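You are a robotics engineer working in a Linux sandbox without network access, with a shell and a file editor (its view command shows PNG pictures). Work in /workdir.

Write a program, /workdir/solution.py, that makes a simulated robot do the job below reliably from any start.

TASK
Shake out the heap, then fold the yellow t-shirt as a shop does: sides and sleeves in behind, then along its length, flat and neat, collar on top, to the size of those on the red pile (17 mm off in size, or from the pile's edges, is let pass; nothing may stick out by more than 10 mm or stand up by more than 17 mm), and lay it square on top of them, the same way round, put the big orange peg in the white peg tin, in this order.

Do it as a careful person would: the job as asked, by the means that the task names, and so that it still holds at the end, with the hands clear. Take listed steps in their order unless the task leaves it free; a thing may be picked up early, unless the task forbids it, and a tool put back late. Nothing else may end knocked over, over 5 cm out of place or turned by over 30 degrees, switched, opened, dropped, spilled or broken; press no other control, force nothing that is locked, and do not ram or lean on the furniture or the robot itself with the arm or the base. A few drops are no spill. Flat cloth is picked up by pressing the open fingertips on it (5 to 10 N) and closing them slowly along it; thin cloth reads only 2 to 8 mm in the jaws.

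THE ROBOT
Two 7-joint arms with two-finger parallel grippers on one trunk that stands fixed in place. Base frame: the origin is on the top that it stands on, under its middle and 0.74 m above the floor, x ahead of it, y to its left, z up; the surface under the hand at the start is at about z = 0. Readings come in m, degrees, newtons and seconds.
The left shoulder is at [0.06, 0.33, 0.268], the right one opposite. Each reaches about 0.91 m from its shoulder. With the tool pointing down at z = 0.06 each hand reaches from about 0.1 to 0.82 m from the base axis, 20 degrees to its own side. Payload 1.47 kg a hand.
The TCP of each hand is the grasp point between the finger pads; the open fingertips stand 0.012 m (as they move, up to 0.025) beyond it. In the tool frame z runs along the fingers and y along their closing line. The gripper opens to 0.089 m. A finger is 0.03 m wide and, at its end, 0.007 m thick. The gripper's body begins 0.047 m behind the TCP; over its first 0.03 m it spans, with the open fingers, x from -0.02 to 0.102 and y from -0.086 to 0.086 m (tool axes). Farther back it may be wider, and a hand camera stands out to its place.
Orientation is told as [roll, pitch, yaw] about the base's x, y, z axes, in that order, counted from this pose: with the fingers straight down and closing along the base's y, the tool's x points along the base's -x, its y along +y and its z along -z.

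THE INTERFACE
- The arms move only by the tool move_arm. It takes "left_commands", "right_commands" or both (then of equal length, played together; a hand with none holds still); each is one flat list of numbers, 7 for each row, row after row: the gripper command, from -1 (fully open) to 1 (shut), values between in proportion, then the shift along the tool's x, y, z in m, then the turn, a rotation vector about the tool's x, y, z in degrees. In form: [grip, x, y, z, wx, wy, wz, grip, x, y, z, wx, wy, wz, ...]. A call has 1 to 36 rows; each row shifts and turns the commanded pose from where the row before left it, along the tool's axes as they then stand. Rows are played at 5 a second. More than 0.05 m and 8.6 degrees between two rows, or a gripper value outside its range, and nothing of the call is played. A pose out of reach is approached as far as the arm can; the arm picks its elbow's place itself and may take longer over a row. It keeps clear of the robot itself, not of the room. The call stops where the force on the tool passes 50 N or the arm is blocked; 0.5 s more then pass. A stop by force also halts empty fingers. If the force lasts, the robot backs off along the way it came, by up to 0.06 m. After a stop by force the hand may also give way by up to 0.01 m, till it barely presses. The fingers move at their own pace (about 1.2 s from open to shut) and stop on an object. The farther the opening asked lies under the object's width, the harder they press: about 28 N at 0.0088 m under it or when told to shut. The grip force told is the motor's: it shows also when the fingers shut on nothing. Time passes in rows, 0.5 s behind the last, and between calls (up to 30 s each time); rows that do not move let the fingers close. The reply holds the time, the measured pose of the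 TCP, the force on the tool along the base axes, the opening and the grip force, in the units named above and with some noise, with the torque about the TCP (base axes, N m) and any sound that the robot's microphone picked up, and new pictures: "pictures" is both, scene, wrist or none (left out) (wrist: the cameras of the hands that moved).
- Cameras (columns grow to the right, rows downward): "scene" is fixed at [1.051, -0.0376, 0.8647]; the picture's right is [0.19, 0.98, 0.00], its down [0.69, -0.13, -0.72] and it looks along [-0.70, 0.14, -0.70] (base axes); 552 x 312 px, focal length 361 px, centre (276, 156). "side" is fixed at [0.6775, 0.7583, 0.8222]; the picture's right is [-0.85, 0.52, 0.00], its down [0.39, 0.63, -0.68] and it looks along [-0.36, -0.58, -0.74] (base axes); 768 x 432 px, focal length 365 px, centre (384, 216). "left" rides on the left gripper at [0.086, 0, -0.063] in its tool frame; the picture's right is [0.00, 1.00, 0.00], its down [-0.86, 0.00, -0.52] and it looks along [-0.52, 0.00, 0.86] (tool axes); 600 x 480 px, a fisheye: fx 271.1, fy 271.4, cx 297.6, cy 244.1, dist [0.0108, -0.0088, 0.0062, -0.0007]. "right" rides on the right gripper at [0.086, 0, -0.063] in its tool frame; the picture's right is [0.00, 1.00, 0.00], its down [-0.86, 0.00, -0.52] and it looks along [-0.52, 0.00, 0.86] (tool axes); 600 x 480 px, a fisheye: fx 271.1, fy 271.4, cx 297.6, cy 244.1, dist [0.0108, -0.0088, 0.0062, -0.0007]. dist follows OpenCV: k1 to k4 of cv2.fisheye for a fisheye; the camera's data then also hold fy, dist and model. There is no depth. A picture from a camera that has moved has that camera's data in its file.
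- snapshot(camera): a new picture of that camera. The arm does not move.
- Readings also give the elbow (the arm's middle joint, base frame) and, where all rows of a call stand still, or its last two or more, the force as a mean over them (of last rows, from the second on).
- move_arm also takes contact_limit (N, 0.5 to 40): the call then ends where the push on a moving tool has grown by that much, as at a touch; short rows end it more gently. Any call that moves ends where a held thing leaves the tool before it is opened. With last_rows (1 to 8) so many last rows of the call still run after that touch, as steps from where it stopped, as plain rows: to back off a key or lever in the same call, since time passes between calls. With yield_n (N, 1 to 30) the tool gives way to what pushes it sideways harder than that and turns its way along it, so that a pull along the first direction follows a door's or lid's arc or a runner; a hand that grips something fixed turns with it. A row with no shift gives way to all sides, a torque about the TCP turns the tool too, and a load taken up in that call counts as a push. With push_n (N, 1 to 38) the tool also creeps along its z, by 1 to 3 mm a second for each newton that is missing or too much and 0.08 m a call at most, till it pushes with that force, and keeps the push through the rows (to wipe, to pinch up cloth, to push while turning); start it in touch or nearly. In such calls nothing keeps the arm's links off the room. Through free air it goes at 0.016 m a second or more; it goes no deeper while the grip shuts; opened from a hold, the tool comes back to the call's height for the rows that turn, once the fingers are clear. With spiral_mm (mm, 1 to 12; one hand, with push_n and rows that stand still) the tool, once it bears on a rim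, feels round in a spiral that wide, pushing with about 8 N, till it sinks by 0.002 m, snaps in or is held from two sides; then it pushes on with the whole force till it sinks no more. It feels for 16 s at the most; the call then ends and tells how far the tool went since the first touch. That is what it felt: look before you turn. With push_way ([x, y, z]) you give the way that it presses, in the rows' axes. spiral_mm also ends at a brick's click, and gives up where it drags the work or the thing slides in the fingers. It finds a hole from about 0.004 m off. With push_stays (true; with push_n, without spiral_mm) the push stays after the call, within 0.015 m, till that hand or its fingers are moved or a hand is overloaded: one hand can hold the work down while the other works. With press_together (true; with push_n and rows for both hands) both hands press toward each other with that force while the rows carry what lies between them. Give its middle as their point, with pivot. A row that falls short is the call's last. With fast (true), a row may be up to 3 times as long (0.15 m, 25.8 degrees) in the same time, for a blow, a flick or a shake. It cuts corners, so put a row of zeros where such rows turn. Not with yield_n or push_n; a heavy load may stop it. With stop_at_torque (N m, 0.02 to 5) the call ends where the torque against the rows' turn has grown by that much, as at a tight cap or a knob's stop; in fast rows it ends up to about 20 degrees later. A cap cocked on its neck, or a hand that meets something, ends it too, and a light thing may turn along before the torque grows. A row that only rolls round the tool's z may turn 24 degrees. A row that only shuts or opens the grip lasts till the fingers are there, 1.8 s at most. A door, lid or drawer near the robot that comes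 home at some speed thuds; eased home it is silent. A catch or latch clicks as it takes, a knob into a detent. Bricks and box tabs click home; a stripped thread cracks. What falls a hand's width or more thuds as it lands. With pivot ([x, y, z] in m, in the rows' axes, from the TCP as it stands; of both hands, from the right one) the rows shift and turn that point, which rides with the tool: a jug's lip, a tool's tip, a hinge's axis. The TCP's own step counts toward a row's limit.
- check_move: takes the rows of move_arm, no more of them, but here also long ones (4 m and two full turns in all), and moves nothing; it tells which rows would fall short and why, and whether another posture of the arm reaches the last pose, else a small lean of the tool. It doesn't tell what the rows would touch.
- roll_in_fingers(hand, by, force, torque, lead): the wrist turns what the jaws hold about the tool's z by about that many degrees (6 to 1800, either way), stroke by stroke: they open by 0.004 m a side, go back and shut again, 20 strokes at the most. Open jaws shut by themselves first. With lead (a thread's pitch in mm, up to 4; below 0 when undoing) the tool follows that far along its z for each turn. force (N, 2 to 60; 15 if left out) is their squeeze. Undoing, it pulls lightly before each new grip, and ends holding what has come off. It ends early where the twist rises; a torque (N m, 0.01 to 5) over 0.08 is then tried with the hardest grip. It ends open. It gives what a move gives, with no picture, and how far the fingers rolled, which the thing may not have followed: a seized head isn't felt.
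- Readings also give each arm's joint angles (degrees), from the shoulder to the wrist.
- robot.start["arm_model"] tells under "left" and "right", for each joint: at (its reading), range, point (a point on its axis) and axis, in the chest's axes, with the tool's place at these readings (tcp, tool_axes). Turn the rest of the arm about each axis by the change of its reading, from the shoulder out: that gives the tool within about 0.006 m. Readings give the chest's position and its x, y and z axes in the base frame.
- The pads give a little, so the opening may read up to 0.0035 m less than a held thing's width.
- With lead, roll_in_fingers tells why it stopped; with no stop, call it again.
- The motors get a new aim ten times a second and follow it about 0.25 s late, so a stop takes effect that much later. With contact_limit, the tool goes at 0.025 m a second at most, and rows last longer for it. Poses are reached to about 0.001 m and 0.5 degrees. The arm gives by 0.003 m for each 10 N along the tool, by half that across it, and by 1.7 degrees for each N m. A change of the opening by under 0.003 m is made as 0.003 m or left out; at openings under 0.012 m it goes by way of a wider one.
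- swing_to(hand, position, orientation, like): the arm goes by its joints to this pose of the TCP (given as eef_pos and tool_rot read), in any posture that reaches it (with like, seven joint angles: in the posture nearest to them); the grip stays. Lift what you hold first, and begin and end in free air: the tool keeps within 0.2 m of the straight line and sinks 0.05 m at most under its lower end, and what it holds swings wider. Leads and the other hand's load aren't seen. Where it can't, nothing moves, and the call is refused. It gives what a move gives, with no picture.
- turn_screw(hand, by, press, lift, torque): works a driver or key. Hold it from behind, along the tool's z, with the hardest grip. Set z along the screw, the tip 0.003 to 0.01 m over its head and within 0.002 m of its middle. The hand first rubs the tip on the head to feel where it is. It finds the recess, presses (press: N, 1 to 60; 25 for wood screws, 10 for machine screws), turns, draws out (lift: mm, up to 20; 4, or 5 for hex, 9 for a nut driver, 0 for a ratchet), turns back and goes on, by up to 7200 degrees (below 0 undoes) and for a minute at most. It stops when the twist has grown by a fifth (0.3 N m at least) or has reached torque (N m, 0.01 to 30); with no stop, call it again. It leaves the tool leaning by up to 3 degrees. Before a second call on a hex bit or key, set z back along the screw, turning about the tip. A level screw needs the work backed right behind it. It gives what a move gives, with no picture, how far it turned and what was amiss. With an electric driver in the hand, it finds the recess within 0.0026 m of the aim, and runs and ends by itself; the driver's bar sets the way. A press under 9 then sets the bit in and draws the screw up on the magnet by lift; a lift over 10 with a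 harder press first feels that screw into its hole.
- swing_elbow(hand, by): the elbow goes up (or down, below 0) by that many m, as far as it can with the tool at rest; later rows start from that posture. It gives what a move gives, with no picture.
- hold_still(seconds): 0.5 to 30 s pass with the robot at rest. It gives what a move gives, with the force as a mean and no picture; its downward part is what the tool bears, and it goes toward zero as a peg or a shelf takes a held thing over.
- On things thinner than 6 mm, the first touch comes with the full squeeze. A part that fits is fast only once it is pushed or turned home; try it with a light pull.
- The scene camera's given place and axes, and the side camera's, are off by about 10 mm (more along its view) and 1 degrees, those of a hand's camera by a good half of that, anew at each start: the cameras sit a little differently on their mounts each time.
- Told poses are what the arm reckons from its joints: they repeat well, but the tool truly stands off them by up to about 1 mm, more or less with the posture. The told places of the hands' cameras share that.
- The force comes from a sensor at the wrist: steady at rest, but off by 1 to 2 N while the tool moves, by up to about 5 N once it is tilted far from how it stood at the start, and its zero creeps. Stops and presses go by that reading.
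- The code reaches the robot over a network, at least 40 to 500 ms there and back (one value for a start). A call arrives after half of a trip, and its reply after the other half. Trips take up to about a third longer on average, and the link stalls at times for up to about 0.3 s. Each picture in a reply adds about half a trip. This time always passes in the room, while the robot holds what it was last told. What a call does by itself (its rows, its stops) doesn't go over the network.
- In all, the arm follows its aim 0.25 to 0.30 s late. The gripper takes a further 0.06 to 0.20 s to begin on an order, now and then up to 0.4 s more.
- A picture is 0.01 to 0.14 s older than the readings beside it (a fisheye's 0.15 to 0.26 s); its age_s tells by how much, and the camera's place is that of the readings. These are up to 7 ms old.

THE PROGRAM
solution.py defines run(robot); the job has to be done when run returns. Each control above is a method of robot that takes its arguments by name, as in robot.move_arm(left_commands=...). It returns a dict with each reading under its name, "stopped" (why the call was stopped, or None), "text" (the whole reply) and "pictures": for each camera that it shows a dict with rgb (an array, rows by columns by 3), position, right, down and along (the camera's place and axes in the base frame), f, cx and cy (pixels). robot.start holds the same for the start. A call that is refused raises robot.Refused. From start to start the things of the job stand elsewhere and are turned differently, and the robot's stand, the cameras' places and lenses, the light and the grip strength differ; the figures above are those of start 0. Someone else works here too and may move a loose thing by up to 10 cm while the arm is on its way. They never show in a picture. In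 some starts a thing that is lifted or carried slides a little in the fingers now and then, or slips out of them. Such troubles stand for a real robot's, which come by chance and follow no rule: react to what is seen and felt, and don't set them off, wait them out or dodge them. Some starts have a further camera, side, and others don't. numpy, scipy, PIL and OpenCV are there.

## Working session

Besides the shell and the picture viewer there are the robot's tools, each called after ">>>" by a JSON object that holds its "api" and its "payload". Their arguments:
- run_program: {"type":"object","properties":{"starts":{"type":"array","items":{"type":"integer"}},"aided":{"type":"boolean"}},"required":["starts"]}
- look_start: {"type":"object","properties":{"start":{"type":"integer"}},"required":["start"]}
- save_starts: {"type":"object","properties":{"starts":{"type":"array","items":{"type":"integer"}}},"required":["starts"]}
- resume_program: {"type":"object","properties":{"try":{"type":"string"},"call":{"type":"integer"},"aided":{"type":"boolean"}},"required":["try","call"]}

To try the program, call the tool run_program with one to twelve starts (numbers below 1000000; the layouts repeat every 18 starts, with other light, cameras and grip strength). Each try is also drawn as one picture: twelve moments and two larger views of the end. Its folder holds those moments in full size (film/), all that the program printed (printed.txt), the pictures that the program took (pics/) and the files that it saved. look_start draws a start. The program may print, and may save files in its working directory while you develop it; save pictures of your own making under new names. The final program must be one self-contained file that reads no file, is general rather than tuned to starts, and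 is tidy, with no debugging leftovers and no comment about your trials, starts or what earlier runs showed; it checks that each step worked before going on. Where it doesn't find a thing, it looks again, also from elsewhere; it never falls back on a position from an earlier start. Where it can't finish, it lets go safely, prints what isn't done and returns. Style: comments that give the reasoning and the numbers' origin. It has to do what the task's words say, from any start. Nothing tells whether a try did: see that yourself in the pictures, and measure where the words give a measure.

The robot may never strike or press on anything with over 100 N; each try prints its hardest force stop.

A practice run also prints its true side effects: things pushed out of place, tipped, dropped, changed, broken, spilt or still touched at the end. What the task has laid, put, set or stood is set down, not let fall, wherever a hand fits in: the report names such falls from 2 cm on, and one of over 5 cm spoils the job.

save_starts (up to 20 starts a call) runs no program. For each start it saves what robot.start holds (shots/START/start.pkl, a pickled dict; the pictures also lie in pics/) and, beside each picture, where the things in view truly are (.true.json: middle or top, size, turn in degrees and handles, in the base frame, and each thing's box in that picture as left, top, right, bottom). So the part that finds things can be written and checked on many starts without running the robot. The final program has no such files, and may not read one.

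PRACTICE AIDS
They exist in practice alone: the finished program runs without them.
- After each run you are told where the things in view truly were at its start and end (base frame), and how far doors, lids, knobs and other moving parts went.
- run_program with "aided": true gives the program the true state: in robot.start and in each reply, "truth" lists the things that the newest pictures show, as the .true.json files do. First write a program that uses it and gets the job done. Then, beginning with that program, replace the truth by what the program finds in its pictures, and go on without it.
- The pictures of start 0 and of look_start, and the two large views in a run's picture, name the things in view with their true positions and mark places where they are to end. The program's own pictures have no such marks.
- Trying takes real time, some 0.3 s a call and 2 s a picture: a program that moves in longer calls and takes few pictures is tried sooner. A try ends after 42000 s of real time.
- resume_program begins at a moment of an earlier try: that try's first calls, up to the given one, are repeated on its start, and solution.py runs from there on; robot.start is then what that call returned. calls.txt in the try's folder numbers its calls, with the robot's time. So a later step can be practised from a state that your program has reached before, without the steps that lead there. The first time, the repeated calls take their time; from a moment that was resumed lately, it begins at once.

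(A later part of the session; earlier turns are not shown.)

>>> {"api": "run_program", "payload": {"starts": [0,1,2,3,4,5,6,7,8,9,13,15], "aided": true}}

```text
start 0: the program ran to its end; ended at 47 s after 12 calls; force stops 1, the hardest at 50 N; side effects: none; picture: runs/005_start0/film.png
truly, at the start (base frame, m): yellow t-shirt middle [0.572, 0.541, 0.032], its own corners (two of the hem, then the upper outer ends) [[0.494, 0.527, 0.001], [0.565, 0.544, 0.001], [0.633, 0.45, 0.001], [0.508, 0.611, 0.001]], the middle of its top edge [0.658, 0.529, 0.005], 20% lying open; big orange peg middle [0.241, -0.28, 0.008], turned 5.0 degrees; white peg tin top [0.376, -0.403, 0.004], turned 172.0 degrees; folded red t-shirt middle [0.24, 0.526, 0.031], turned -110.0 degrees; folded red t-shirt middle [0.236, 0.533, 0.01], turned -112.0 degrees; teal swim shorts middle [0.545, -0.371, 0.031], its own corners (two of the hem, then the upper outer ends) [[0.502, -0.339, 0.001], [0.531, -0.451, 0.001], [0.578, -0.413, 0.004], [0.599, -0.378, 0.001]], the middle of its top edge [0.655, -0.394, 0.02], 24% lying open; white peg tin middle [0.376, -0.403, 0.03], turned -98.0 degrees
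truly, at the end (base frame, m): yellow t-shirt middle [0.572, 0.541, 0.032], its own corners (two of the hem, then the upper outer ends) [[0.494, 0.527, 0.001], [0.565, 0.544, 0.001], [0.633, 0.45, 0.001], [0.508, 0.611, 0.001]], the middle of its top edge [0.658, 0.529, 0.005], 20% lying open; big orange peg middle [0.241, -0.28, 0.008], turned 5.0 degrees; white peg tin top [0.376, -0.403, 0.004], turned 172.0 degrees; white peg tin middle [0.376, -0.403, 0.03], turned -98.0 degrees; teal swim shorts middle [0.545, -0.371, 0.031], its own corners (two of the hem, then the upper outer ends) [[0.502, -0.339, 0.001], [0.531, -0.451, 0.001], [0.578, -0.413, 0.004], [0.599, -0.378, 0.001]], the middle of its top edge [0.655, -0.394, 0.02], 24% lying open
and out of reach, approached as far as the arm can: row 8 (row 8: the arm would meet the other arm; short by 0.03 m and 5.0 degrees)
      > stops so far: 1, the hardest at 50 N
#7 move_arm t=25.9 (+2.4) real 11 
      l [0.4169, 0.2233, 0.2693] [-0.2, -0.4, -101.1] F [-0.2, 0.1, 0.0] o 0.0 q [0, -21, 14, 130, 6, 70, 90]
      r [0.3372, -0.1759, 0.4014] [-5.6, 8.4, 85.0] F [0.4, 0.2, 0.3] o 0.0 q [-20, -40, 35, 115, 12, 95, 105]
      > stops so far: 1, the hardest at 50 N
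      !! left off by 0.182, wanted [0.42 0.2  0.45]
      !! right off by 0.097, wanted [ 0.42 -0.16  0.45]
      Y own [[0.494, 0.527, 0.001], [0.565, 0.544, 0.001], [0.633, 0.45, 0.001], [0.508, 0.611, 0.001]] neck [0.658, 0.529, 0.005] c [0.572, 0.541, 0.032] top 0.111 open 0.2
#8 move_arm t=35.0 (+9.1) real 32 
      l [0.4202, 0.2991, 0.4494] [-0.2, -0.4, -101.0] F [-0.5, 0.1, -0.2] o 0.0 q [-4, -18, 6, 98, 2, 100, 82]
      r [0.4204, -0.2611, 0.45] [-5.4, 8.6, 85.0] F [0.0, 0.2, 0.0] o 0.0 q [-27, -24, 32, 101, 3, 96, 98]
      > stops so far: 1, the hardest at 50 N
      Y own [[0.494, 0.527, 0.001], [0.565, 0.544, 0.001], [0.633, 0.45, 0.001], [0.508, 0.611, 0.001]] neck [0.658, 0.529, 0.005] c [0.572, 0.541, 0.032] top 0.111 open 0.2
#9 snapshot t=35.0 (+0.0) real 3 
      > taken
      Y own [[0.494, 0.527, 0.001], [0.565, 0.544, 0.001], [0.633, 0.45, 0.001], [0.508, 0.611, 0.001]] neck [0.658, 0.529, 0.005] c [0.572, 0.541, 0.032] top 0.111 open 0.2
WIDTH 0.5502
#10 move_arm t=41.6 (+6.6) real 23 
      l [0.2518, 0.2966, 0.0408] [-0.2, -0.4, -101.1] F [-0.1, -0.2, 0.7] o 0.0 q [36, -42, -46, 181, -46, 41, 116]
      r [0.2532, -0.2555, 0.0401] [-5.5, 8.7, 85.0] F [0.2, 0.3, 0.1] o 0.0 q [25, -30, 4, 181, -17, 30, 137]
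      > stops so far: 1, the hardest at 50 N
#11 move_arm t=45.7 (+4.1) real 16 
      l [0.3805, 0.139, 0.3285] [0.1, 10.3, -90.1] F [-0.7, 0.3, 0.2] o 0.0889 q [56, -17, -17, 116, -13, 87, 132]
      r [0.3797, -0.1004, 0.3301] [0.1, 9.8, 90.0] F [0.2, 0.4, 0.0] o 0.0884 q [33, -12, 6, 112, -6, 86, 130]
      > stops so far: 1, the hardest at 50 N
      Y own [[0.494, 0.527, 0.001], [0.565, 0.544, 0.001], [0.633, 0.45, 0.001], [0.508, 0.611, 0.001]] neck [0.658, 0.529, 0.005] c [0.572, 0.541, 0.032] top 0.111 open 0.2
#12 snapshot t=45.7 (+0.0) real 3 
      > taken
      Y own [[0.494, 0.527, 0.001], [0.565, 0.544, 0.001], [0.633, 0.45, 0.001], [0.508, 0.611, 0.001]] neck [0.658, 0.529, 0.005] c [0.572, 0.541, 0.032] top 0.111 open 0.2
T1 1798426118.957485

start 1: the program ran to its end; ended at 50 s after 11 calls; force stops 0; side effects: none; picture: runs/005_start1/film.png
truly, at the start (base frame, m): yellow t-shirt middle [0.58, 0.581, 0.032], its own corners (two of the hem, then the upper outer ends) [[0.502, 0.573, 0.001], [0.574, 0.585, 0.001], [0.635, 0.486, 0.001], [0.521, 0.655, 0.001]], the middle of its top edge [0.665, 0.563, 0.005], 20% lying open; big orange peg middle [0.297, -0.254, 0.008], turned -26.0 degrees; white peg tin top [0.372, -0.382, 0.004], turned -163.0 degrees; folded red t-shirt middle [0.329, 0.521, 0.031], turned -66.0 degrees; white peg tin middle [0.372, -0.382, 0.03], turned -73.0 degrees; folded red t-shirt middle [0.321, 0.523, 0.01], turned -68.0 degrees
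truly, at the end (base frame, m): yellow t-shirt middle [0.421, 0.249, 0.021], its own corners (two of the hem, then the upper outer ends) [[0.425, 0.256, 0.001], [0.519, 0.245, 0.013], [0.269, 0.238, 0.015], [0.392, 0.202, 0.001]], the middle of its top edge [0.448, 0.191, 0.026], 28% lying open; big orange peg middle [0.297, -0.254, 0.008], turned -26.0 degrees; white peg tin top [0.372, -0.382, 0.004], turned -163.0 degrees; white peg tin middle [0.372, -0.382, 0.03], turned -73.0 degrees
.28
#6 move_arm t=37.0 (+9.2) real 489 
      l [0.4181, 0.2173, 0.4519] [0.3, -0.9, -90.6] F [0.6, -13.6, 0.1] o 0.0043 q [-6, -17, 18, 96, 6, 99, 102]
      r [0.4188, -0.1271, 0.4495] [-0.1, -0.7, 90.6] F [-0.3, 13.4, -0.5] o 0.0025 q [-31, -15, 49, 89, 12, 100, 108]
      !! left off by 0.009, wanted [0.42  0.226 0.45 ]
      !! right off by 0.007, wanted [ 0.42  -0.134  0.45 ]
      Y own [[0.454, 0.076, 0.055], [0.475, 0.22, 0.162], [0.419, 0.216, 0.424], [0.431, -0.13, 0.222]] neck [0.408, -0.029, 0.433] c [0.423, 0.068, 0.298] top 0.458 open 0.17
#7 move_arm t=39.1 (+2.1) real 93 stopped in row 1 (right hand): the held thing left the tool; the commanded pose is now the measured one
      l [0.4196, 0.2417, 0.4499] [0.1, 0.1, -90.0] F [0.4, -0.3, -0.8] o 0.0043 q [-7, -17, 16, 97, 5, 100, 99]
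      r [0.421, -0.1512, 0.4497] [0.0, 0.0, 90.0] F [0.1, -0.3, 0.2] o 0.0 q [-32, -16, 46, 90, 12, 100, 106]
      > stopped in row 1 (right hand): the held thing left the tool; the commanded pose is now the measured one
      !! left off by 0.084, wanted [0.42  0.326 0.45 ]
      !! right off by 0.083, wanted [ 0.42  -0.234  0.45 ]
      Y own [[0.51, 0.466, 0.083], [0.508, 0.337, 0.156], [0.421, 0.241, 0.421], [0.4, 0.292, 0.023]] neck [0.362, 0.178, 0.223] c [0.42, 0.292, 0.212] top 0.456 open 0.2
#8 snapshot t=39.1 (+0.0) real 37 
      > taken
      Y own [[0.455, 0.263, 0.005], [0.434, 0.243, 0.136], [0.421, 0.241, 0.421], [0.382, 0.207, 0.001]] neck [0.399, 0.205, 0.21] c [0.418, 0.255, 0.195] top 0.456 open 0.11
WIDTH 0.3829
#9 move_arm t=44.8 (+5.7) real 180 
      l [0.2596, 0.2377, 0.0406] [0.2, 0.1, -90.0] F [1.0, 0.1, 1.0] o 0.0043 q [10, -28, 22, 178, 21, 29, 102]
      r [0.2591, -0.1455, 0.0405] [-0.1, 0.1, 90.0] F [0.0, -0.1, 0.0] o 0.0 q [-7, -23, 60, 167, 39, 31, 106]
#10 move_arm t=48.9 (+4.1) real 68 
      l [0.3811, 0.1656, 0.3296] [-0.1, 10.1, -90.1] F [0.3, -0.1, -0.1] o 0.0889 q [-3, -22, 29, 119, 1, 85, 114]
      r [0.3817, -0.0747, 0.3304] [0.0, 9.6, 89.9] F [0.3, -0.3, 0.0] o 0.0889 q [-23, -17, 57, 108, 6, 86, 122]
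      Y own [[0.425, 0.256, 0.001], [0.519, 0.245, 0.013], [0.269, 0.238, 0.015], [0.392, 0.202, 0.001]] neck [0.448, 0.191, 0.026] c [0.421, 0.249, 0.021] top 0.062 open 0.28
#11 snapshot t=48.9 (+0.0) real 4 
      > taken
      Y own [[0.425, 0.256, 0.001], [0.519, 0.245, 0.013], [0.269, 0.238, 0.015], [0.392, 0.202, 0.001]] neck [0.448, 0.191, 0.026] c [0.421, 0.249, 0.021] top 0.062 open 0.28
T1 1798427519.890631

start 2: the program ran to its end; ended at 45 s after 11 calls; force stops 0; side effects: none; picture: runs/005_start2/film.png
truly, at the start (base frame, m): yellow t-shirt middle [0.523, 0.472, 0.032], its own corners (two of the hem, then the upper outer ends) [[0.444, 0.482, 0.001], [0.517, 0.477, 0.001], [0.553, 0.366, 0.001], [0.483, 0.558, 0.001]], the middle of its top edge [0.601, 0.435, 0.005], 21% lying open; big orange peg middle [0.212, -0.23, 0.008], turned 10.0 degrees; white peg tin top [0.324, -0.349, 0.004], turned 161.0 degrees; orange hand towel middle [0.74, 0.152, 0.573], its own corners [[0.736, 0.301, 0.428], [0.722, 0.008, 0.423], [0.743, 0.004, 0.432], [0.748, 0.301, 0.427]], 5% lying open
truly, at the end (base frame, m): yellow t-shirt middle [0.321, 0.366, 0.022], its own corners (two of the hem, then the upper outer ends) [[0.308, 0.37, 0.001], [0.244, 0.371, 0.019], [0.505, 0.346, 0.006], [0.397, 0.349, 0.007]], the middle of its top edge [0.283, 0.301, 0.009], 24% lying open; big orange peg middle [0.212, -0.23, 0.008], turned 10.0 degrees; white peg tin top [0.324, -0.349, 0.004], turned 161.0 degrees; white peg tin middle [0.324, -0.349, 0.03], turned -109.0 degrees; orange hand towel middle [0.74, 0.152, 0.573], its own corners [[0.736, 0.301, 0.428], [0.722, 0.008, 0.423], [0.743, 0.004, 0.432], [0.748, 0.301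, 0.427]], 5% lying open
0.121 open 0.3
#5 snapshot t=22.2 (+0.0) real 8 
      > taken
      Y own [[0.36, 0.043, 0.008], [0.45, 0.062, 0.021], [0.42, 0.29, 0.092], [0.447, 0.036, 0.001]] neck [0.345, 0.128, 0.027] c [0.403, 0.13, 0.028] top 0.121 open 0.3
#6 move_arm t=32.0 (+9.8) real 502 stopped in row 36 (right hand): the held thing left the tool; the commanded pose is now the measured one
      l [0.4214, 0.2506, 0.4489] [-0.1, -0.1, -89.9] F [-0.1, 0.3, -0.9] o 0.004 q [-13, -17, 19, 97, 6, 100, 97]
      r [0.4204, -0.1114, 0.4505] [0.0, -0.2, 89.8] F [0.4, 0.0, 0.1] o 0.0 q [-22, -10, 46, 87, 7, 100, 115]
      > stopped in row 36 (right hand): the held thing left the tool; the commanded pose is now the measured one
      Y own [[0.396, 0.552, 0.074], [0.491, 0.377, 0.166], [0.422, 0.25, 0.42], [0.468, 0.382, 0.046]] neck [0.378, 0.219, 0.202] c [0.427, 0.345, 0.216] top 0.448 open 0.19
#7 move_arm t=36.7 (+4.7) real 165 
      l [0.4199, 0.35, 0.4497] [0.0, -0.2, -89.8] F [0.0, -0.1, -0.8] o 0.004 q [-17, -18, 10, 98, 3, 100, 84]
      r [0.4197, -0.2105, 0.4498] [-0.1, -0.2, 89.8] F [0.2, 0.2, -0.1] o 0.0 q [-24, -18, 32, 95, 10, 100, 99]
      Y own [[0.359, 0.392, 0.002], [0.429, 0.365, 0.138], [0.421, 0.35, 0.421], [0.446, 0.312, 0.003]] neck [0.384, 0.305, 0.205] c [0.416, 0.369, 0.195] top 0.448 open 0.09
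#8 snapshot t=36.7 (+0.0) real 7 
      > taken
      Y own [[0.359, 0.393, 0.002], [0.429, 0.366, 0.138], [0.421, 0.35, 0.421], [0.446, 0.313, 0.003]] neck [0.385, 0.304, 0.205] c [0.416, 0.369, 0.195] top 0.448 open 0.09
WIDTH 0.5505
#9 move_arm t=41.6 (+4.9) real 201 
      l [0.4992, 0.3454, 0.0399] [0.0, -0.1, -89.9] F [-0.9, 0.0, 0.1] o 0.004 q [-18, 14, 16, 135, -7, 31, 93]
      r [0.4992, -0.2048, 0.0396] [0.2, -0.1, 89.7] F [-0.1, 0.0, -0.2] o 0.0 q [-37, 27, 52, 130, -35, 39, 131]
#10 move_arm t=45.2 (+3.6) real 69 
      l [0.3798, 0.1898, 0.3307] [0.0, 9.9, -89.9] F [-0.3, 0.3, -0.2] o 0.0884 q [-9, -26, 30, 121, 3, 85, 108]
      r [0.3782, -0.0507, 0.3299] [-0.1, 9.7, 90.2] F [-0.3, 0.2, -0.3] o 0.0888 q [-41, -26, 71, 105, 16, 89, 116]
      Y own [[0.308, 0.37, 0.001], [0.244, 0.371, 0.019], [0.505, 0.346, 0.006], [0.397, 0.349, 0.007]] neck [0.283, 0.301, 0.009] c [0.321, 0.366, 0.022] top 0.075 open 0.24
#11 snapshot t=45.2 (+0.0) real 1 
      > taken
      Y own [[0.308, 0.37, 0.001], [0.244, 0.371, 0.019], [0.505, 0.346, 0.006], [0.397, 0.349, 0.007]] neck [0.283, 0.301, 0.009] c [0.321, 0.366, 0.022] top 0.075 open 0.24
T1 1798427313.340326

start 3: the program ran to its end; ended at 45 s after 11 calls; force stops 0; side effects: none; picture: runs/005_start3/film.png
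truly, at the start (base frame, m): yellow t-shirt middle [0.621, 0.594, 0.032], its own corners (two of the hem, then the upper outer ends) [[0.541, 0.592, 0.001], [0.614, 0.598, 0.001], [0.667, 0.494, 0.001], [0.568, 0.673, 0.001]], the middle of its top edge [0.704, 0.568, 0.005], 21% lying open; big orange peg middle [0.297, -0.214, 0.008], turned 7.0 degrees; white peg tin top [0.399, -0.333, 0.004], turned -173.0 degrees; folded red t-shirt middle [0.335, 0.575, 0.031], turned -90.0 degrees; folded red t-shirt middle [0.329, 0.58, 0.01], turned -93.0 degrees; white peg tin middle [0.399, -0.333, 0.03], turned -83.0 degrees; teal swim shorts middle [0.595, -0.321, 0.031], its own corners (two of the hem, then the upper outer ends) [[0.552, -0.289, 0.001], [0.581, -0.401, 0.001], [0.628, -0.363, 0.004], [0.649, -0.329, 0.001]], the middle of its top edge [0.705, -0.344, 0.02], 24% lying open
truly, at the end (base frame, m): yellow t-shirt middle [0.362, 0.106, 0.019], its own corners (two of the hem, then the upper outer ends) [[0.443, -0.04, 0.002], [0.295, 0.179, 0.002], [0.354, 0.282, 0.008], [0.43, -0.1, 0.007]], the middle of its top edge [0.408, 0.048, 0.035], 28% lying open; big orange peg middle [0.297, -0.214, 0.008], turned 7.0 degrees; white peg tin top [0.399, -0.333, 0.004], turned -173.0 degrees; white peg tin middle [0.399, -0.333, 0.03], turned -83.0 degrees
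] [0.1, -1.1, 91.1] F [-0.3, 17.4, -0.7] o 0.0048 q [-23, -7, 51, 85, 7, 99, 118]
      !! left off by 0.010, wanted [0.42  0.266 0.45 ]
      !! right off by 0.011, wanted [ 0.42  -0.094  0.45 ]
      Y own [[0.349, -0.069, 0.324], [0.425, -0.024, 0.361], [0.421, 0.254, 0.423], [0.416, -0.116, 0.264]] neck [0.42, -0.002, 0.433] c [0.412, 0.029, 0.397] top 0.462 open 0.16
#7 move_arm t=34.9 (+1.3) real 94 stopped in row 1 (right hand): the force on the tool changed by as much as was asked; the commanded pose now lies on the row's line, as far along as the tool got
      l [0.42, 0.2521, 0.4516] [0.2, -1.2, -90.8] F [0.1, -11.0, 0.2] o 0.004 q [-14, -18, 19, 97, 7, 100, 95]
      r [0.4144, -0.0785, 0.4516] [-0.1, -2.0, 92.1] F [-0.4, 11.2, -0.7] o 0.0048 q [-22, -8, 51, 85, 8, 99, 117]
      > stopped in row 1 (right hand): the force on the tool changed by as much as was asked; the commanded pose now lies on the row's line, as far along as the tool got
      !! left off by 0.114, wanted [0.42  0.366 0.45 ]
      !! right off by 0.116, wanted [ 0.42  -0.194  0.45 ]
      Y own [[0.345, -0.066, 0.326], [0.427, -0.022, 0.359], [0.421, 0.25, 0.423], [0.424, -0.119, 0.266]] neck [0.417, 0.0, 0.433] c [0.411, 0.03, 0.396] top 0.462 open 0.17
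#8 snapshot t=34.9 (+0.0) real 19 
      > taken
      Y own [[0.347, -0.067, 0.325], [0.426, -0.022, 0.359], [0.421, 0.25, 0.423], [0.422, -0.118, 0.266]] neck [0.417, 0.0, 0.433] c [0.411, 0.03, 0.396] top 0.462 open 0.17
WIDTH 0.3206
#9 move_arm t=39.6 (+4.7) real 235 
      l [0.4985, 0.2543, 0.0394] [-0.1, -0.8, -90.6] F [0.4, -12.3, 0.9] o 0.004 q [-26, 18, 34, 134, -17, 33, 111]
      r [0.5002, -0.0784, 0.0407] [0.1, -2.3, 92.2] F [-1.0, 12.9, 0.8] o 0.0048 q [-100, -37, 126, 118, 45, 46, 86]
      !! left off by 0.008, wanted [0.5   0.246 0.04 ]
#10 move_arm t=44.2 (+4.6) real 197 
      l [0.38, 0.2086, 0.3279] [-0.2, 10.7, -89.4] F [0.2, 0.2, 0.1] o 0.0888 q [-23, -31, 38, 122, 8, 85, 101]
      r [0.3818, -0.0371, 0.3268] [0.0, 10.9, 89.2] F [-0.3, 0.4, 0.1] o 0.0888 q [-47, -26, 78, 102, 16, 90, 118]
      Y own [[0.443, -0.04, 0.002], [0.295, 0.179, 0.002], [0.354, 0.282, 0.008], [0.43, -0.1, 0.007]] neck [0.408, 0.048, 0.033] c [0.362, 0.106, 0.019] top 0.074 open 0.28
#11 snapshot t=44.2 (+0.0) real 9 
      > taken
      Y own [[0.443, -0.04, 0.002], [0.295, 0.179, 0.002], [0.354, 0.282, 0.008], [0.43, -0.1, 0.007]] neck [0.408, 0.048, 0.035] c [0.362, 0.106, 0.019] top 0.074 open 0.28
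T1 1798427521.1701179

start 4: the program ran to its end; ended at 41 s after 11 calls; force stops 0; side effects: none; picture: runs/005_start4/film.png
truly, at the start (base frame, m): yellow t-shirt middle [0.595, 0.464, 0.032], its own corners (two of the hem, then the upper outer ends) [[0.517, 0.479, 0.001], [0.59, 0.469, 0.001], [0.619, 0.356, 0.001], [0.561, 0.552, 0.001]], the middle of its top edge [0.671, 0.422, 0.005], 20% lying open; big orange peg middle [0.309, -0.285, 0.008], turned -2.0 degrees; white peg tin top [0.42, -0.354, 0.004], turned -151.0 degrees; white peg tin middle [0.42, -0.354, 0.03], turned -61.0 degrees; folded red t-shirt middle [0.304, 0.53, 0.031], turned -102.0 degrees; folded red t-shirt middle [0.299, 0.537, 0.01], turned -105.0 degrees
truly, at the end (base frame, m): yellow t-shirt middle [0.305, -0.072, 0.014], its own corners (two of the hem, then the upper outer ends) [[0.454, -0.131, 0.007], [0.407, 0.142, 0.002], [0.261, -0.007, 0.038], [0.238, -0.163, 0.002]], the middle of its top edge [0.23, -0.144, 0.025], 46% lying open; big orange peg middle [0.309, -0.285, 0.008], turned -2.0 degrees; white peg tin top [0.42, -0.354, 0.004], turned -151.0 degrees; white peg tin middle [0.42, -0.354, 0.03], turned -61.0 degrees
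42, 92, 12, 100, 104]
      !! left off by 0.011, wanted [0.42  0.195 0.45 ]
      !! right off by 0.012, wanted [ 0.42  -0.165  0.45 ]
      Y own [[0.382, -0.14, 0.179], [0.414, 0.139, 0.164], [0.419, 0.184, 0.426], [0.412, -0.151, 0.417]] neck [0.39, -0.065, 0.407] c [0.413, -0.015, 0.355] top 0.449 open 0.15
#7 move_arm t=31.9 (+1.4) real 95 stopped in row 1 (right hand): the force on the tool changed by as much as was asked; the commanded pose now lies on the row's line, as far along as the tool got
      l [0.4191, 0.182, 0.4518] [0.1, -0.9, -90.4] F [0.4, -8.0, 0.0] o 0.0036 q [-1, -14, 19, 93, 5, 99, 107]
      r [0.4135, -0.1505, 0.4522] [-0.3, -1.7, 92.1] F [-0.4, 8.4, -0.4] o 0.008 q [-27, -17, 41, 92, 13, 100, 103]
      > stopped in row 1 (right hand): the force on the tool changed by as much as was asked; the commanded pose now lies on the row's line, as far along as the tool got
      !! left off by 0.113, wanted [0.42  0.295 0.45 ]
      !! right off by 0.115, wanted [ 0.42  -0.265  0.45 ]
      Y own [[0.37, -0.133, 0.181], [0.417, 0.14, 0.16], [0.419, 0.18, 0.426], [0.41, -0.148, 0.417]] neck [0.39, -0.064, 0.394] c [0.412, -0.016, 0.353] top 0.447 open 0.16
#8 snapshot t=31.9 (+0.0) real 20 
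      > taken
      Y own [[0.374, -0.14, 0.181], [0.422, 0.139, 0.16], [0.419, 0.18, 0.426], [0.41, -0.148, 0.417]] neck [0.388, -0.065, 0.396] c [0.412, -0.016, 0.353] top 0.447 open 0.16
WIDTH 0.3225
#9 move_arm t=35.9 (+4.0) real 216 
      l [0.2439, 0.1822, 0.0422] [0.5, -0.6, -89.8] F [1.1, -8.7, 0.6] o 0.0036 q [17, -25, 30, 175, 27, 29, 112]
      r [0.2455, -0.1495, 0.043] [-0.9, -1.9, 91.7] F [0.7, 8.5, 3.0] o 0.008 q [5, -25, 50, 171, 41, 30, 104]
      !! left off by 0.007, wanted [0.24  0.176 0.04 ]
      !! right off by 0.007, wanted [ 0.24  -0.146  0.04 ]
#10 move_arm t=40.5 (+4.6) real 156 
      l [0.38, 0.1359, 0.3244] [-0.6, 10.7, -89.9] F [0.0, 0.0, -0.1] o 0.0887 q [0, -18, 31, 116, 0, 85, 120]
      r [0.3806, -0.1064, 0.3245] [0.7, 10.9, 89.8] F [0.2, 0.1, 0.0] o 0.0887 q [-16, -18, 48, 112, 4, 86, 120]
      Y own [[0.454, -0.131, 0.007], [0.407, 0.142, 0.002], [0.261, -0.007, 0.038], [0.238, -0.163, 0.002]] neck [0.23, -0.144, 0.025] c [0.305, -0.072, 0.014] top 0.056 open 0.46
#11 snapshot t=40.5 (+0.0) real 2 
      > taken
      Y own [[0.454, -0.131, 0.007], [0.407, 0.142, 0.002], [0.261, -0.007, 0.038], [0.238, -0.163, 0.002]] neck [0.23, -0.144, 0.025] c [0.305, -0.072, 0.014] top 0.056 open 0.46
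T1 1798427468.1197405

start 5: the program ran to its end; ended at 47 s after 11 calls; force stops 0; side effects: none; picture: runs/005_start5/film.png
truly, at the start (base frame, m): yellow t-shirt middle [0.596, 0.315, 0.032], its own corners (two of the hem, then the upper outer ends) [[0.518, 0.305, 0.001], [0.589, 0.318, 0.001], [0.653, 0.221, 0.001], [0.536, 0.388, 0.001]], the middle of its top edge [0.682, 0.299, 0.005], 21% lying open; big orange peg middle [0.311, -0.439, 0.008], turned 1.0 degrees; white peg tin top [0.341, -0.543, 0.004], turned 21.0 degrees
truly, at the end (base frame, m): yellow t-shirt middle [0.311, -0.078, 0.011], its own corners (two of the hem, then the upper outer ends) [[0.451, -0.232, 0.003], [0.307, -0.143, 0.01], [0.248, 0.124, 0.027], [0.359, -0.241, 0.001]], the middle of its top edge [0.198, -0.1, 0.002], 44% lying open; big orange peg middle [0.311, -0.439, 0.008], turned 1.0 degrees; white peg tin top [0.341, -0.543, 0.004], turned 21.0 degrees; folded red t-shirt middle [0.32, 0.402, 0.031], turned -95.0 degrees
98, 116]
      r [0.4171, -0.1992, 0.4506] [0.0, -1.8, 92.2] F [-0.9, 32.1, -0.7] o 0.0041 q [-31, -20, 37, 95, 14, 101, 95]
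      !! left off by 0.019, wanted [0.42  0.141 0.45 ]
      !! right off by 0.020, wanted [ 0.42  -0.219  0.45 ]
      Y own [[0.34, -0.202, 0.239], [0.42, -0.181, 0.37], [0.414, 0.115, 0.429], [0.373, -0.255, 0.281]] neck [0.409, -0.149, 0.447] c [0.407, -0.104, 0.371] top 0.464 open 0.16
#7 move_arm t=36.6 (+1.4) real 86 stopped in row 1 (right hand): the force on the tool changed by as much as was asked; the commanded pose now lies on the row's line, as far along as the tool got
      l [0.4117, 0.1196, 0.454] [0.6, -2.7, -92.2] F [0.4, -9.9, 0.0] o 0.0043 q [13, -10, 14, 90, 5, 98, 115]
      r [0.4156, -0.1942, 0.4509] [-0.1, -2.4, 93.1] F [-0.5, 9.4, -0.7] o 0.0032 q [-30, -20, 37, 95, 14, 101, 95]
      > stopped in row 1 (right hand): the force on the tool changed by as much as was asked; the commanded pose now lies on the row's line, as far along as the tool got
      !! left off by 0.122, wanted [0.42  0.241 0.45 ]
      !! right off by 0.125, wanted [ 0.42  -0.319  0.45 ]
      Y own [[0.417, -0.233, 0.201], [0.418, -0.158, 0.36], [0.412, 0.112, 0.431], [0.375, -0.242, 0.277]] neck [0.403, -0.136, 0.45] c [0.407, -0.093, 0.358] top 0.461 open 0.15
#8 snapshot t=36.6 (+0.0) real 18 
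      > taken
      Y own [[0.415, -0.236, 0.203], [0.416, -0.159, 0.359], [0.412, 0.112, 0.431], [0.368, -0.244, 0.279]] neck [0.403, -0.136, 0.45] c [0.406, -0.094, 0.358] top 0.461 open 0.15
WIDTH 0.3038
#9 move_arm t=41.0 (+4.4) real 186 
      l [0.2441, 0.1163, 0.0425] [1.0, -2.8, -91.8] F [0.0, -8.8, 0.1] o 0.0043 q [25, -15, 29, 168, 21, 23, 122]
      r [0.2436, -0.1942, 0.0421] [-0.5, -2.6, 92.6] F [0.2, 8.9, 0.3] o 0.0032 q [14, -28, 32, 177, 34, 30, 101]
#10 move_arm t=46.2 (+5.2) real 125 
      l [0.3797, 0.083, 0.3248] [-0.5, 10.7, -89.9] F [0.1, 0.3, 0.1] o 0.0888 q [12, -10, 28, 109, -4, 86, 129]
      r [0.3797, -0.1588, 0.3263] [0.3, 10.5, 89.8] F [-0.1, 0.0, -0.2] o 0.0883 q [-7, -22, 33, 118, 2, 85, 114]
      Y own [[0.451, -0.232, 0.003], [0.307, -0.143, 0.01], [0.248, 0.124, 0.027], [0.359, -0.241, 0.001]] neck [0.198, -0.1, 0.002] c [0.311, -0.078, 0.011] top 0.041 open 0.44
#11 snapshot t=46.2 (+0.0) real 2 
      > taken
      Y own [[0.451, -0.232, 0.003], [0.307, -0.143, 0.01], [0.248, 0.124, 0.027], [0.359, -0.241, 0.001]] neck [0.198, -0.1, 0.002] c [0.311, -0.078, 0.011] top 0.041 open 0.44
T1 1798427413.0600138

start 6: the program crashed; ended at 33 s after 6 calls; force stops 0; side effects: ws tee is still touched; picture: runs/005_start6/film.png
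truly, at the start (base frame, m): yellow t-shirt middle [0.579, 0.568, 0.032], its own corners (two of the hem, then the upper outer ends) [[0.5, 0.558, 0.001], [0.572, 0.571, 0.001], [0.635, 0.473, 0.001], [0.519, 0.641, 0.001]], the middle of its top edge [0.664, 0.551, 0.005], 21% lying open; big orange peg middle [0.312, -0.164, 0.008], turned -1.0 degrees; white peg tin top [0.39, -0.268, 0.004], turned 177.0 degrees; white peg tin middle [0.39, -0.268, 0.03], turned -93.0 degrees; teal swim shorts middle [0.595, -0.271, 0.031], its own corners (two of the hem, then the upper outer ends) [[0.552, -0.239, 0.001], [0.581, -0.351, 0.001], [0.628, -0.313, 0.004], [0.649, -0.279, 0.001]], the middle of its top edge [0.705, -0.294, 0.02], 24% lying open
truly, at the end (base frame, m): yellow t-shirt middle [0.419, 0.086, 0.344], its own corners (two of the hem, then the upper outer ends) [[0.367, -0.038, 0.169], [0.441, 0.234, 0.139], [0.421, 0.3, 0.423], [0.403, -0.039, 0.4]], the middle of its top edge [0.383, 0.043, 0.408], 18% lying open; big orange peg middle [0.312, -0.164, 0.008], turned -1.0 degrees; white peg tin top [0.39, -0.268, 0.004], turned 177.0 degrees; orange hand towel middle [0.84, 0.252, 0.573], its own corners [[0.836, 0.401, 0.428], [0.822, 0.108, 0.423], [0.843, 0.104, 0.432], [0.848, 0.401, 0.427]], 5% lying open
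T0 1798425900.7652483
      Y own [[0.5, 0.558, 0.001], [0.572, 0.571, 0.001], [0.635, 0.473, 0.001], [0.519, 0.641, 0.001]] neck [0.664, 0.551, 0.005] c [0.579, 0.568, 0.032] top 0.111 open 0.21
VAR second 3 style 0
  swing right [ -6. -36.  10. 128.   6.  88.  92.] 0.0
#1 swing_to t=5.4 (+5.4) real 12 
      r [0.3499, -0.2842, 0.3502] [0.0, -0.1, 90.1] F [-0.3, 1.1, 0.0] o 0.0889 q [-7, -37, 11, 128, 6, 88, 91]
  swing left [-11. -21.   2. 134.   1.  67.  35.] 0.0
#2 swing_to t=9.9 (+4.5) real 12 
      l [0.4199, 0.386, 0.2494] [0.0, -0.1, -134.9] F [0.1, 0.1, -0.1] o 0.0889 q [-11, -21, 2, 134, 1, 67, 36]
#3 move_arm t=16.0 (+6.1) real 194 
      l [0.6285, 0.4835, 0.2751] [0.0, 0.0, -149.6] F [0.4, 0.6, 0.0] o 0.0049 q [-13, 23, -2, 79, 1, 78, 15]
#4 move_arm t=23.0 (+7.0) real 279 
      l [0.4197, 0.3555, 0.1193] [0.1, 0.2, -110.0] F [0.1, 0.0, 0.2] o 0.0046 q [-20, -11, 16, 148, 4, 42, 63]
      r [0.3608, -0.0837, 0.2495] [0.0, 15.0, 89.7] F [-0.5, 0.6, 0.2] o 0.0889 q [-7, -12, 49, 121, -2, 77, 131]
      Y own [[0.37, 0.104, 0.002], [0.428, 0.119, 0.042], [0.42, 0.355, 0.09], [0.445, 0.091, 0.001]] neck [0.376, 0.182, 0.024] c [0.421, 0.193, 0.028] top 0.122 open 0.29
#5 snapshot t=23.0 (+0.0) real 14 
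      > taken
      Y own [[0.37, 0.104, 0.002], [0.428, 0.119, 0.042], [0.421, 0.355, 0.09], [0.445, 0.091, 0.001]] neck [0.376, 0.182, 0.024] c [0.421, 0.193, 0.028] top 0.122 open 0.29
Traceback (most recent call last):
  File "solution.py", line 34, in run
    b.play(t,r,pictures='both')
    ~~~~~~^^^^^^^^^^^^^^^^^^^^^
  File "/workdir/base.py", line 103, in play
    L=s.do('move_arm',[t.h for t in tr],pictures=pictures if b==N else 'none',**{t.h+'_commands':t.rows(a,b) for t in tr},**kw)
  File "/workdir/base.py", line 92, in do
    t=time.time(); c=s.last['clock']; L=getattr(s.r,name)(**k); s.last={**s.last,**L}; s.n+=1; s.see(L); L=s.last
                                        ~~~~~~~~~~~~~~~~~^^^^^
Refused: the controller broke the call off; the robot may have moved

start 7: the program ran to its end; ended at 48 s after 11 calls; force stops 0; side effects: none; picture: runs/005_start7/film.png
truly, at the start (base frame, m): yellow t-shirt middle [0.564, 0.561, 0.032], its own corners (two of the hem, then the upper outer ends) [[0.485, 0.558, 0.001], [0.558, 0.565, 0.001], [0.612, 0.461, 0.001], [0.511, 0.639, 0.001]], the middle of its top edge [0.648, 0.537, 0.005], 21% lying open; big orange peg middle [0.259, -0.231, 0.008], turned 14.0 degrees; white peg tin top [0.331, -0.358, 0.004], turned -178.0 degrees; folded red t-shirt middle [0.291, 0.521, 0.031], turned -82.0 degrees; white peg tin middle [0.331, -0.358, 0.03], turned -88.0 degrees; folded red t-shirt middle [0.285, 0.526, 0.01], turned -85.0 degrees
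truly, at the end (base frame, m): yellow t-shirt middle [0.297, 0.047, 0.008], its own corners (two of the hem, then the upper outer ends) [[0.283, -0.118, 0.002], [0.313, -0.02, 0.018], [0.258, 0.252, 0.018], [0.464, -0.103, 0.001]], the middle of its top edge [0.427, 0.151, 0.002], 59% lying open; big orange peg middle [0.259, -0.231, 0.008], turned 14.0 degrees; white peg tin top [0.331, -0.358, 0.004], turned -178.0 degrees; white peg tin middle [0.331, -0.358, 0.03], turned -88.0 degrees
0.0, -1.0, 91.2] F [-0.5, 12.5, -0.4] o 0.0084 q [-25, -11, 49, 87, 9, 99, 114]
      !! left off by 0.007, wanted [0.42  0.249 0.45 ]
      !! right off by 0.007, wanted [ 0.42  -0.111  0.45 ]
      Y own [[0.397, -0.136, 0.37], [0.468, -0.052, 0.39], [0.419, 0.24, 0.422], [0.425, -0.11, 0.207]] neck [0.445, 0.125, 0.259] c [0.416, 0.03, 0.37] top 0.457 open 0.16
#7 move_arm t=36.2 (+2.2) real 149 stopped in row 1 (left hand): the force on the tool changed by as much as was asked; the commanded pose now lies on the row's line, as far along as the tool got
      l [0.4187, 0.2426, 0.45] [-0.2, -0.9, -90.5] F [0.4, -8.2, 0.0] o 0.004 q [-10, -17, 18, 97, 6, 100, 97]
      r [0.4143, -0.1039, 0.4511] [-0.2, -1.6, 91.9] F [-0.9, 8.0, -0.8] o 0.0084 q [-25, -12, 48, 88, 10, 99, 112]
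      > stopped in row 1 (left hand): the force on the tool changed by as much as was asked; the commanded pose now lies on the row's line, as far along as the tool got
      !! left off by 0.106, wanted [0.42  0.349 0.45 ]
      !! right off by 0.107, wanted [ 0.42  -0.211  0.45 ]
      Y own [[0.398, -0.135, 0.368], [0.44, -0.047, 0.37], [0.418, 0.241, 0.422], [0.411, -0.107, 0.195]] neck [0.441, 0.136, 0.25] c [0.413, 0.035, 0.366] top 0.458 open 0.14
#8 snapshot t=36.2 (+0.0) real 57 
      > taken
      Y own [[0.397, -0.134, 0.368], [0.444, -0.047, 0.372], [0.418, 0.241, 0.422], [0.406, -0.107, 0.195]] neck [0.444, 0.136, 0.251] c [0.413, 0.035, 0.366] top 0.458 open 0.14
WIDTH 0.3365
#9 move_arm t=41.8 (+5.6) real 220 
      l [0.2495, 0.2433, 0.0413] [0.1, -0.8, -90.2] F [0.4, -8.2, 0.6] o 0.004 q [10, -32, 23, 181, 25, 32, 99]
      r [0.2463, -0.1021, 0.042] [-0.5, -1.8, 91.7] F [-0.1, 7.7, 0.4] o 0.0084 q [-3, -18, 61, 164, 37, 28, 112]
      !! left off by 0.008, wanted [0.244 0.237 0.04 ]
#10 move_arm t=46.9 (+5.1) real 116 
      l [0.3793, 0.1895, 0.3266] [-0.3, 10.4, -89.8] F [-0.1, -0.1, -0.1] o 0.0884 q [-7, -25, 29, 121, 2, 85, 110]
      r [0.3804, -0.0519, 0.3264] [0.4, 10.9, 90.0] F [-0.2, 0.0, 0.3] o 0.0888 q [-19, -9, 60, 104, -1, 87, 130]
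      Y own [[0.283, -0.118, 0.002], [0.313, -0.02, 0.018], [0.258, 0.252, 0.018], [0.464, -0.103, 0.001]] neck [0.427, 0.151, 0.002] c [0.297, 0.047, 0.008] top 0.037 open 0.59
#11 snapshot t=46.9 (+0.0) real 4 
      > taken
      Y own [[0.283, -0.118, 0.002], [0.313, -0.02, 0.018], [0.258, 0.252, 0.018], [0.464, -0.103, 0.001]] neck [0.427, 0.151, 0.002] c [0.297, 0.047, 0.008] top 0.037 open 0.59
T1 1798427488.329186

start 8: the program ran to its end; ended at 48 s after 11 calls; force stops 0; side effects: none; picture: runs/005_start8/film.png
truly, at the start (base frame, m): yellow t-shirt middle [0.582, 0.424, 0.032], its own corners (two of the hem, then the upper outer ends) [[0.502, 0.422, 0.001], [0.575, 0.428, 0.001], [0.627, 0.324, 0.001], [0.529, 0.503, 0.001]], the middle of its top edge [0.664, 0.398, 0.005], 21% lying open; big orange peg middle [0.311, -0.376, 0.008], turned 3.0 degrees; white peg tin top [0.398, -0.558, 0.004], turned -179.0 degrees; folded red t-shirt middle [0.35, 0.328, 0.031], turned -106.0 degrees; folded red t-shirt middle [0.346, 0.335, 0.01], turned -108.0 degrees; white peg tin middle [0.398, -0.558, 0.03], turned -89.0 degrees
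truly, at the end (base frame, m): yellow t-shirt middle [0.352, 0.266, 0.046], its own corners (two of the hem, then the upper outer ends) [[0.432, 0.228, 0.051], [0.23, 0.32, 0.052], [0.505, 0.279, 0.001], [0.424, 0.199, 0.001]], the middle of its top edge [0.302, 0.249, 0.085], 25% lying open; big orange peg middle [0.311, -0.376, 0.008], turned 3.0 degrees; white peg tin top [0.398, -0.558, 0.004], turned -179.0 degrees; folded red t-shirt middle [0.355, 0.329, 0.031], turned -104.0 degrees; folded red t-shirt middle [0.357, 0.335, 0.01], turned -106.0 degrees
455, -0.012, 0.026], [0.42, 0.219, 0.09], [0.453, -0.036, 0.001]] neck [0.341, 0.062, 0.025] c [0.401, 0.061, 0.029] top 0.127 open 0.28
#6 move_arm t=33.1 (+10.1) real 539 stopped in row 36 (right hand): the held thing left the tool; the commanded pose is now the measured one
      l [0.4208, 0.1854, 0.4063] [-0.1, 0.0, -92.8] F [-0.2, 0.2, -0.7] o 0.0044 q [3, -16, 16, 103, 4, 92, 105]
      r [0.4238, -0.1603, 0.4] [0.2, -0.3, 105.7] F [0.2, -0.1, -0.2] o 0.0 q [-24, -18, 40, 102, 12, 92, 88]
      > stopped in row 36 (right hand): the held thing left the tool; the commanded pose is now the measured one
      !! left off by 0.044, wanted [0.42 0.18 0.45]
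      !! right off by 0.054, wanted [ 0.42 -0.18  0.45]
      Y own [[0.463, 0.175, 0.003], [0.469, 0.33, 0.125], [0.422, 0.185, 0.377], [0.39, 0.127, 0.001]] neck [0.346, 0.177, 0.172] c [0.421, 0.213, 0.158] top 0.41 open 0.14
#7 move_arm t=39.1 (+6.0) real 209 
      l [0.4198, 0.2805, 0.4499] [-0.1, 0.0, -92.8] F [0.1, -0.3, -1.2] o 0.0044 q [-2, -18, 7, 98, 2, 100, 93]
      r [0.4194, -0.2806, 0.4502] [0.1, -0.3, 105.7] F [0.2, -0.3, -0.1] o 0.0 q [-27, -20, 26, 98, 9, 101, 73]
      Y own [[0.47, 0.223, 0.002], [0.469, 0.356, 0.145], [0.421, 0.28, 0.42], [0.485, 0.216, 0.01]] neck [0.366, 0.273, 0.207] c [0.429, 0.275, 0.198] top 0.454 open 0.11
#8 snapshot t=39.1 (+0.0) real 16 
      > taken
      Y own [[0.47, 0.223, 0.002], [0.468, 0.357, 0.145], [0.421, 0.28, 0.42], [0.485, 0.216, 0.01]] neck [0.366, 0.274, 0.207] c [0.429, 0.275, 0.198] top 0.454 open 0.11
WIDTH 0.5511
#9 move_arm t=44.0 (+4.9) real 191 
      l [0.5003, 0.2752, 0.0397] [0.0, 0.0, -92.8] F [0.1, 0.2, 0.4] o 0.0044 q [-8, 15, 15, 134, -7, 32, 100]
      r [0.5, -0.2744, 0.0391] [0.2, -0.3, 105.8] F [-0.1, -0.2, -0.2] o 0.0 q [-39, 21, 45, 133, -26, 35, 100]
#10 move_arm t=47.7 (+3.7) real 68 
      l [0.3806, 0.1204, 0.3303] [0.0, 10.1, -89.8] F [0.0, 0.1, -0.3] o 0.0888 q [1, -16, 32, 114, 0, 86, 122]
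      r [0.3794, -0.12, 0.3301] [-0.2, 10.1, 89.9] F [0.0, -0.3, -0.3] o 0.0888 q [-37, -33, 58, 113, 18, 89, 104]
      Y own [[0.432, 0.228, 0.051], [0.23, 0.32, 0.052], [0.505, 0.279, 0.001], [0.424, 0.199, 0.001]] neck [0.302, 0.249, 0.085] c [0.352, 0.266, 0.046] top 0.102 open 0.25
#11 snapshot t=47.7 (+0.0) real 2 
      > taken
      Y own [[0.432, 0.228, 0.051], [0.23, 0.32, 0.052], [0.505, 0.279, 0.001], [0.424, 0.199, 0.001]] neck [0.302, 0.249, 0.085] c [0.352, 0.266, 0.046] top 0.102 open 0.25
T1 1798427511.11649

start 9: the program crashed; ended at 37 s after 6 calls; force stops 0; side effects: ws tee is still touched; picture: runs/005_start9/film.png
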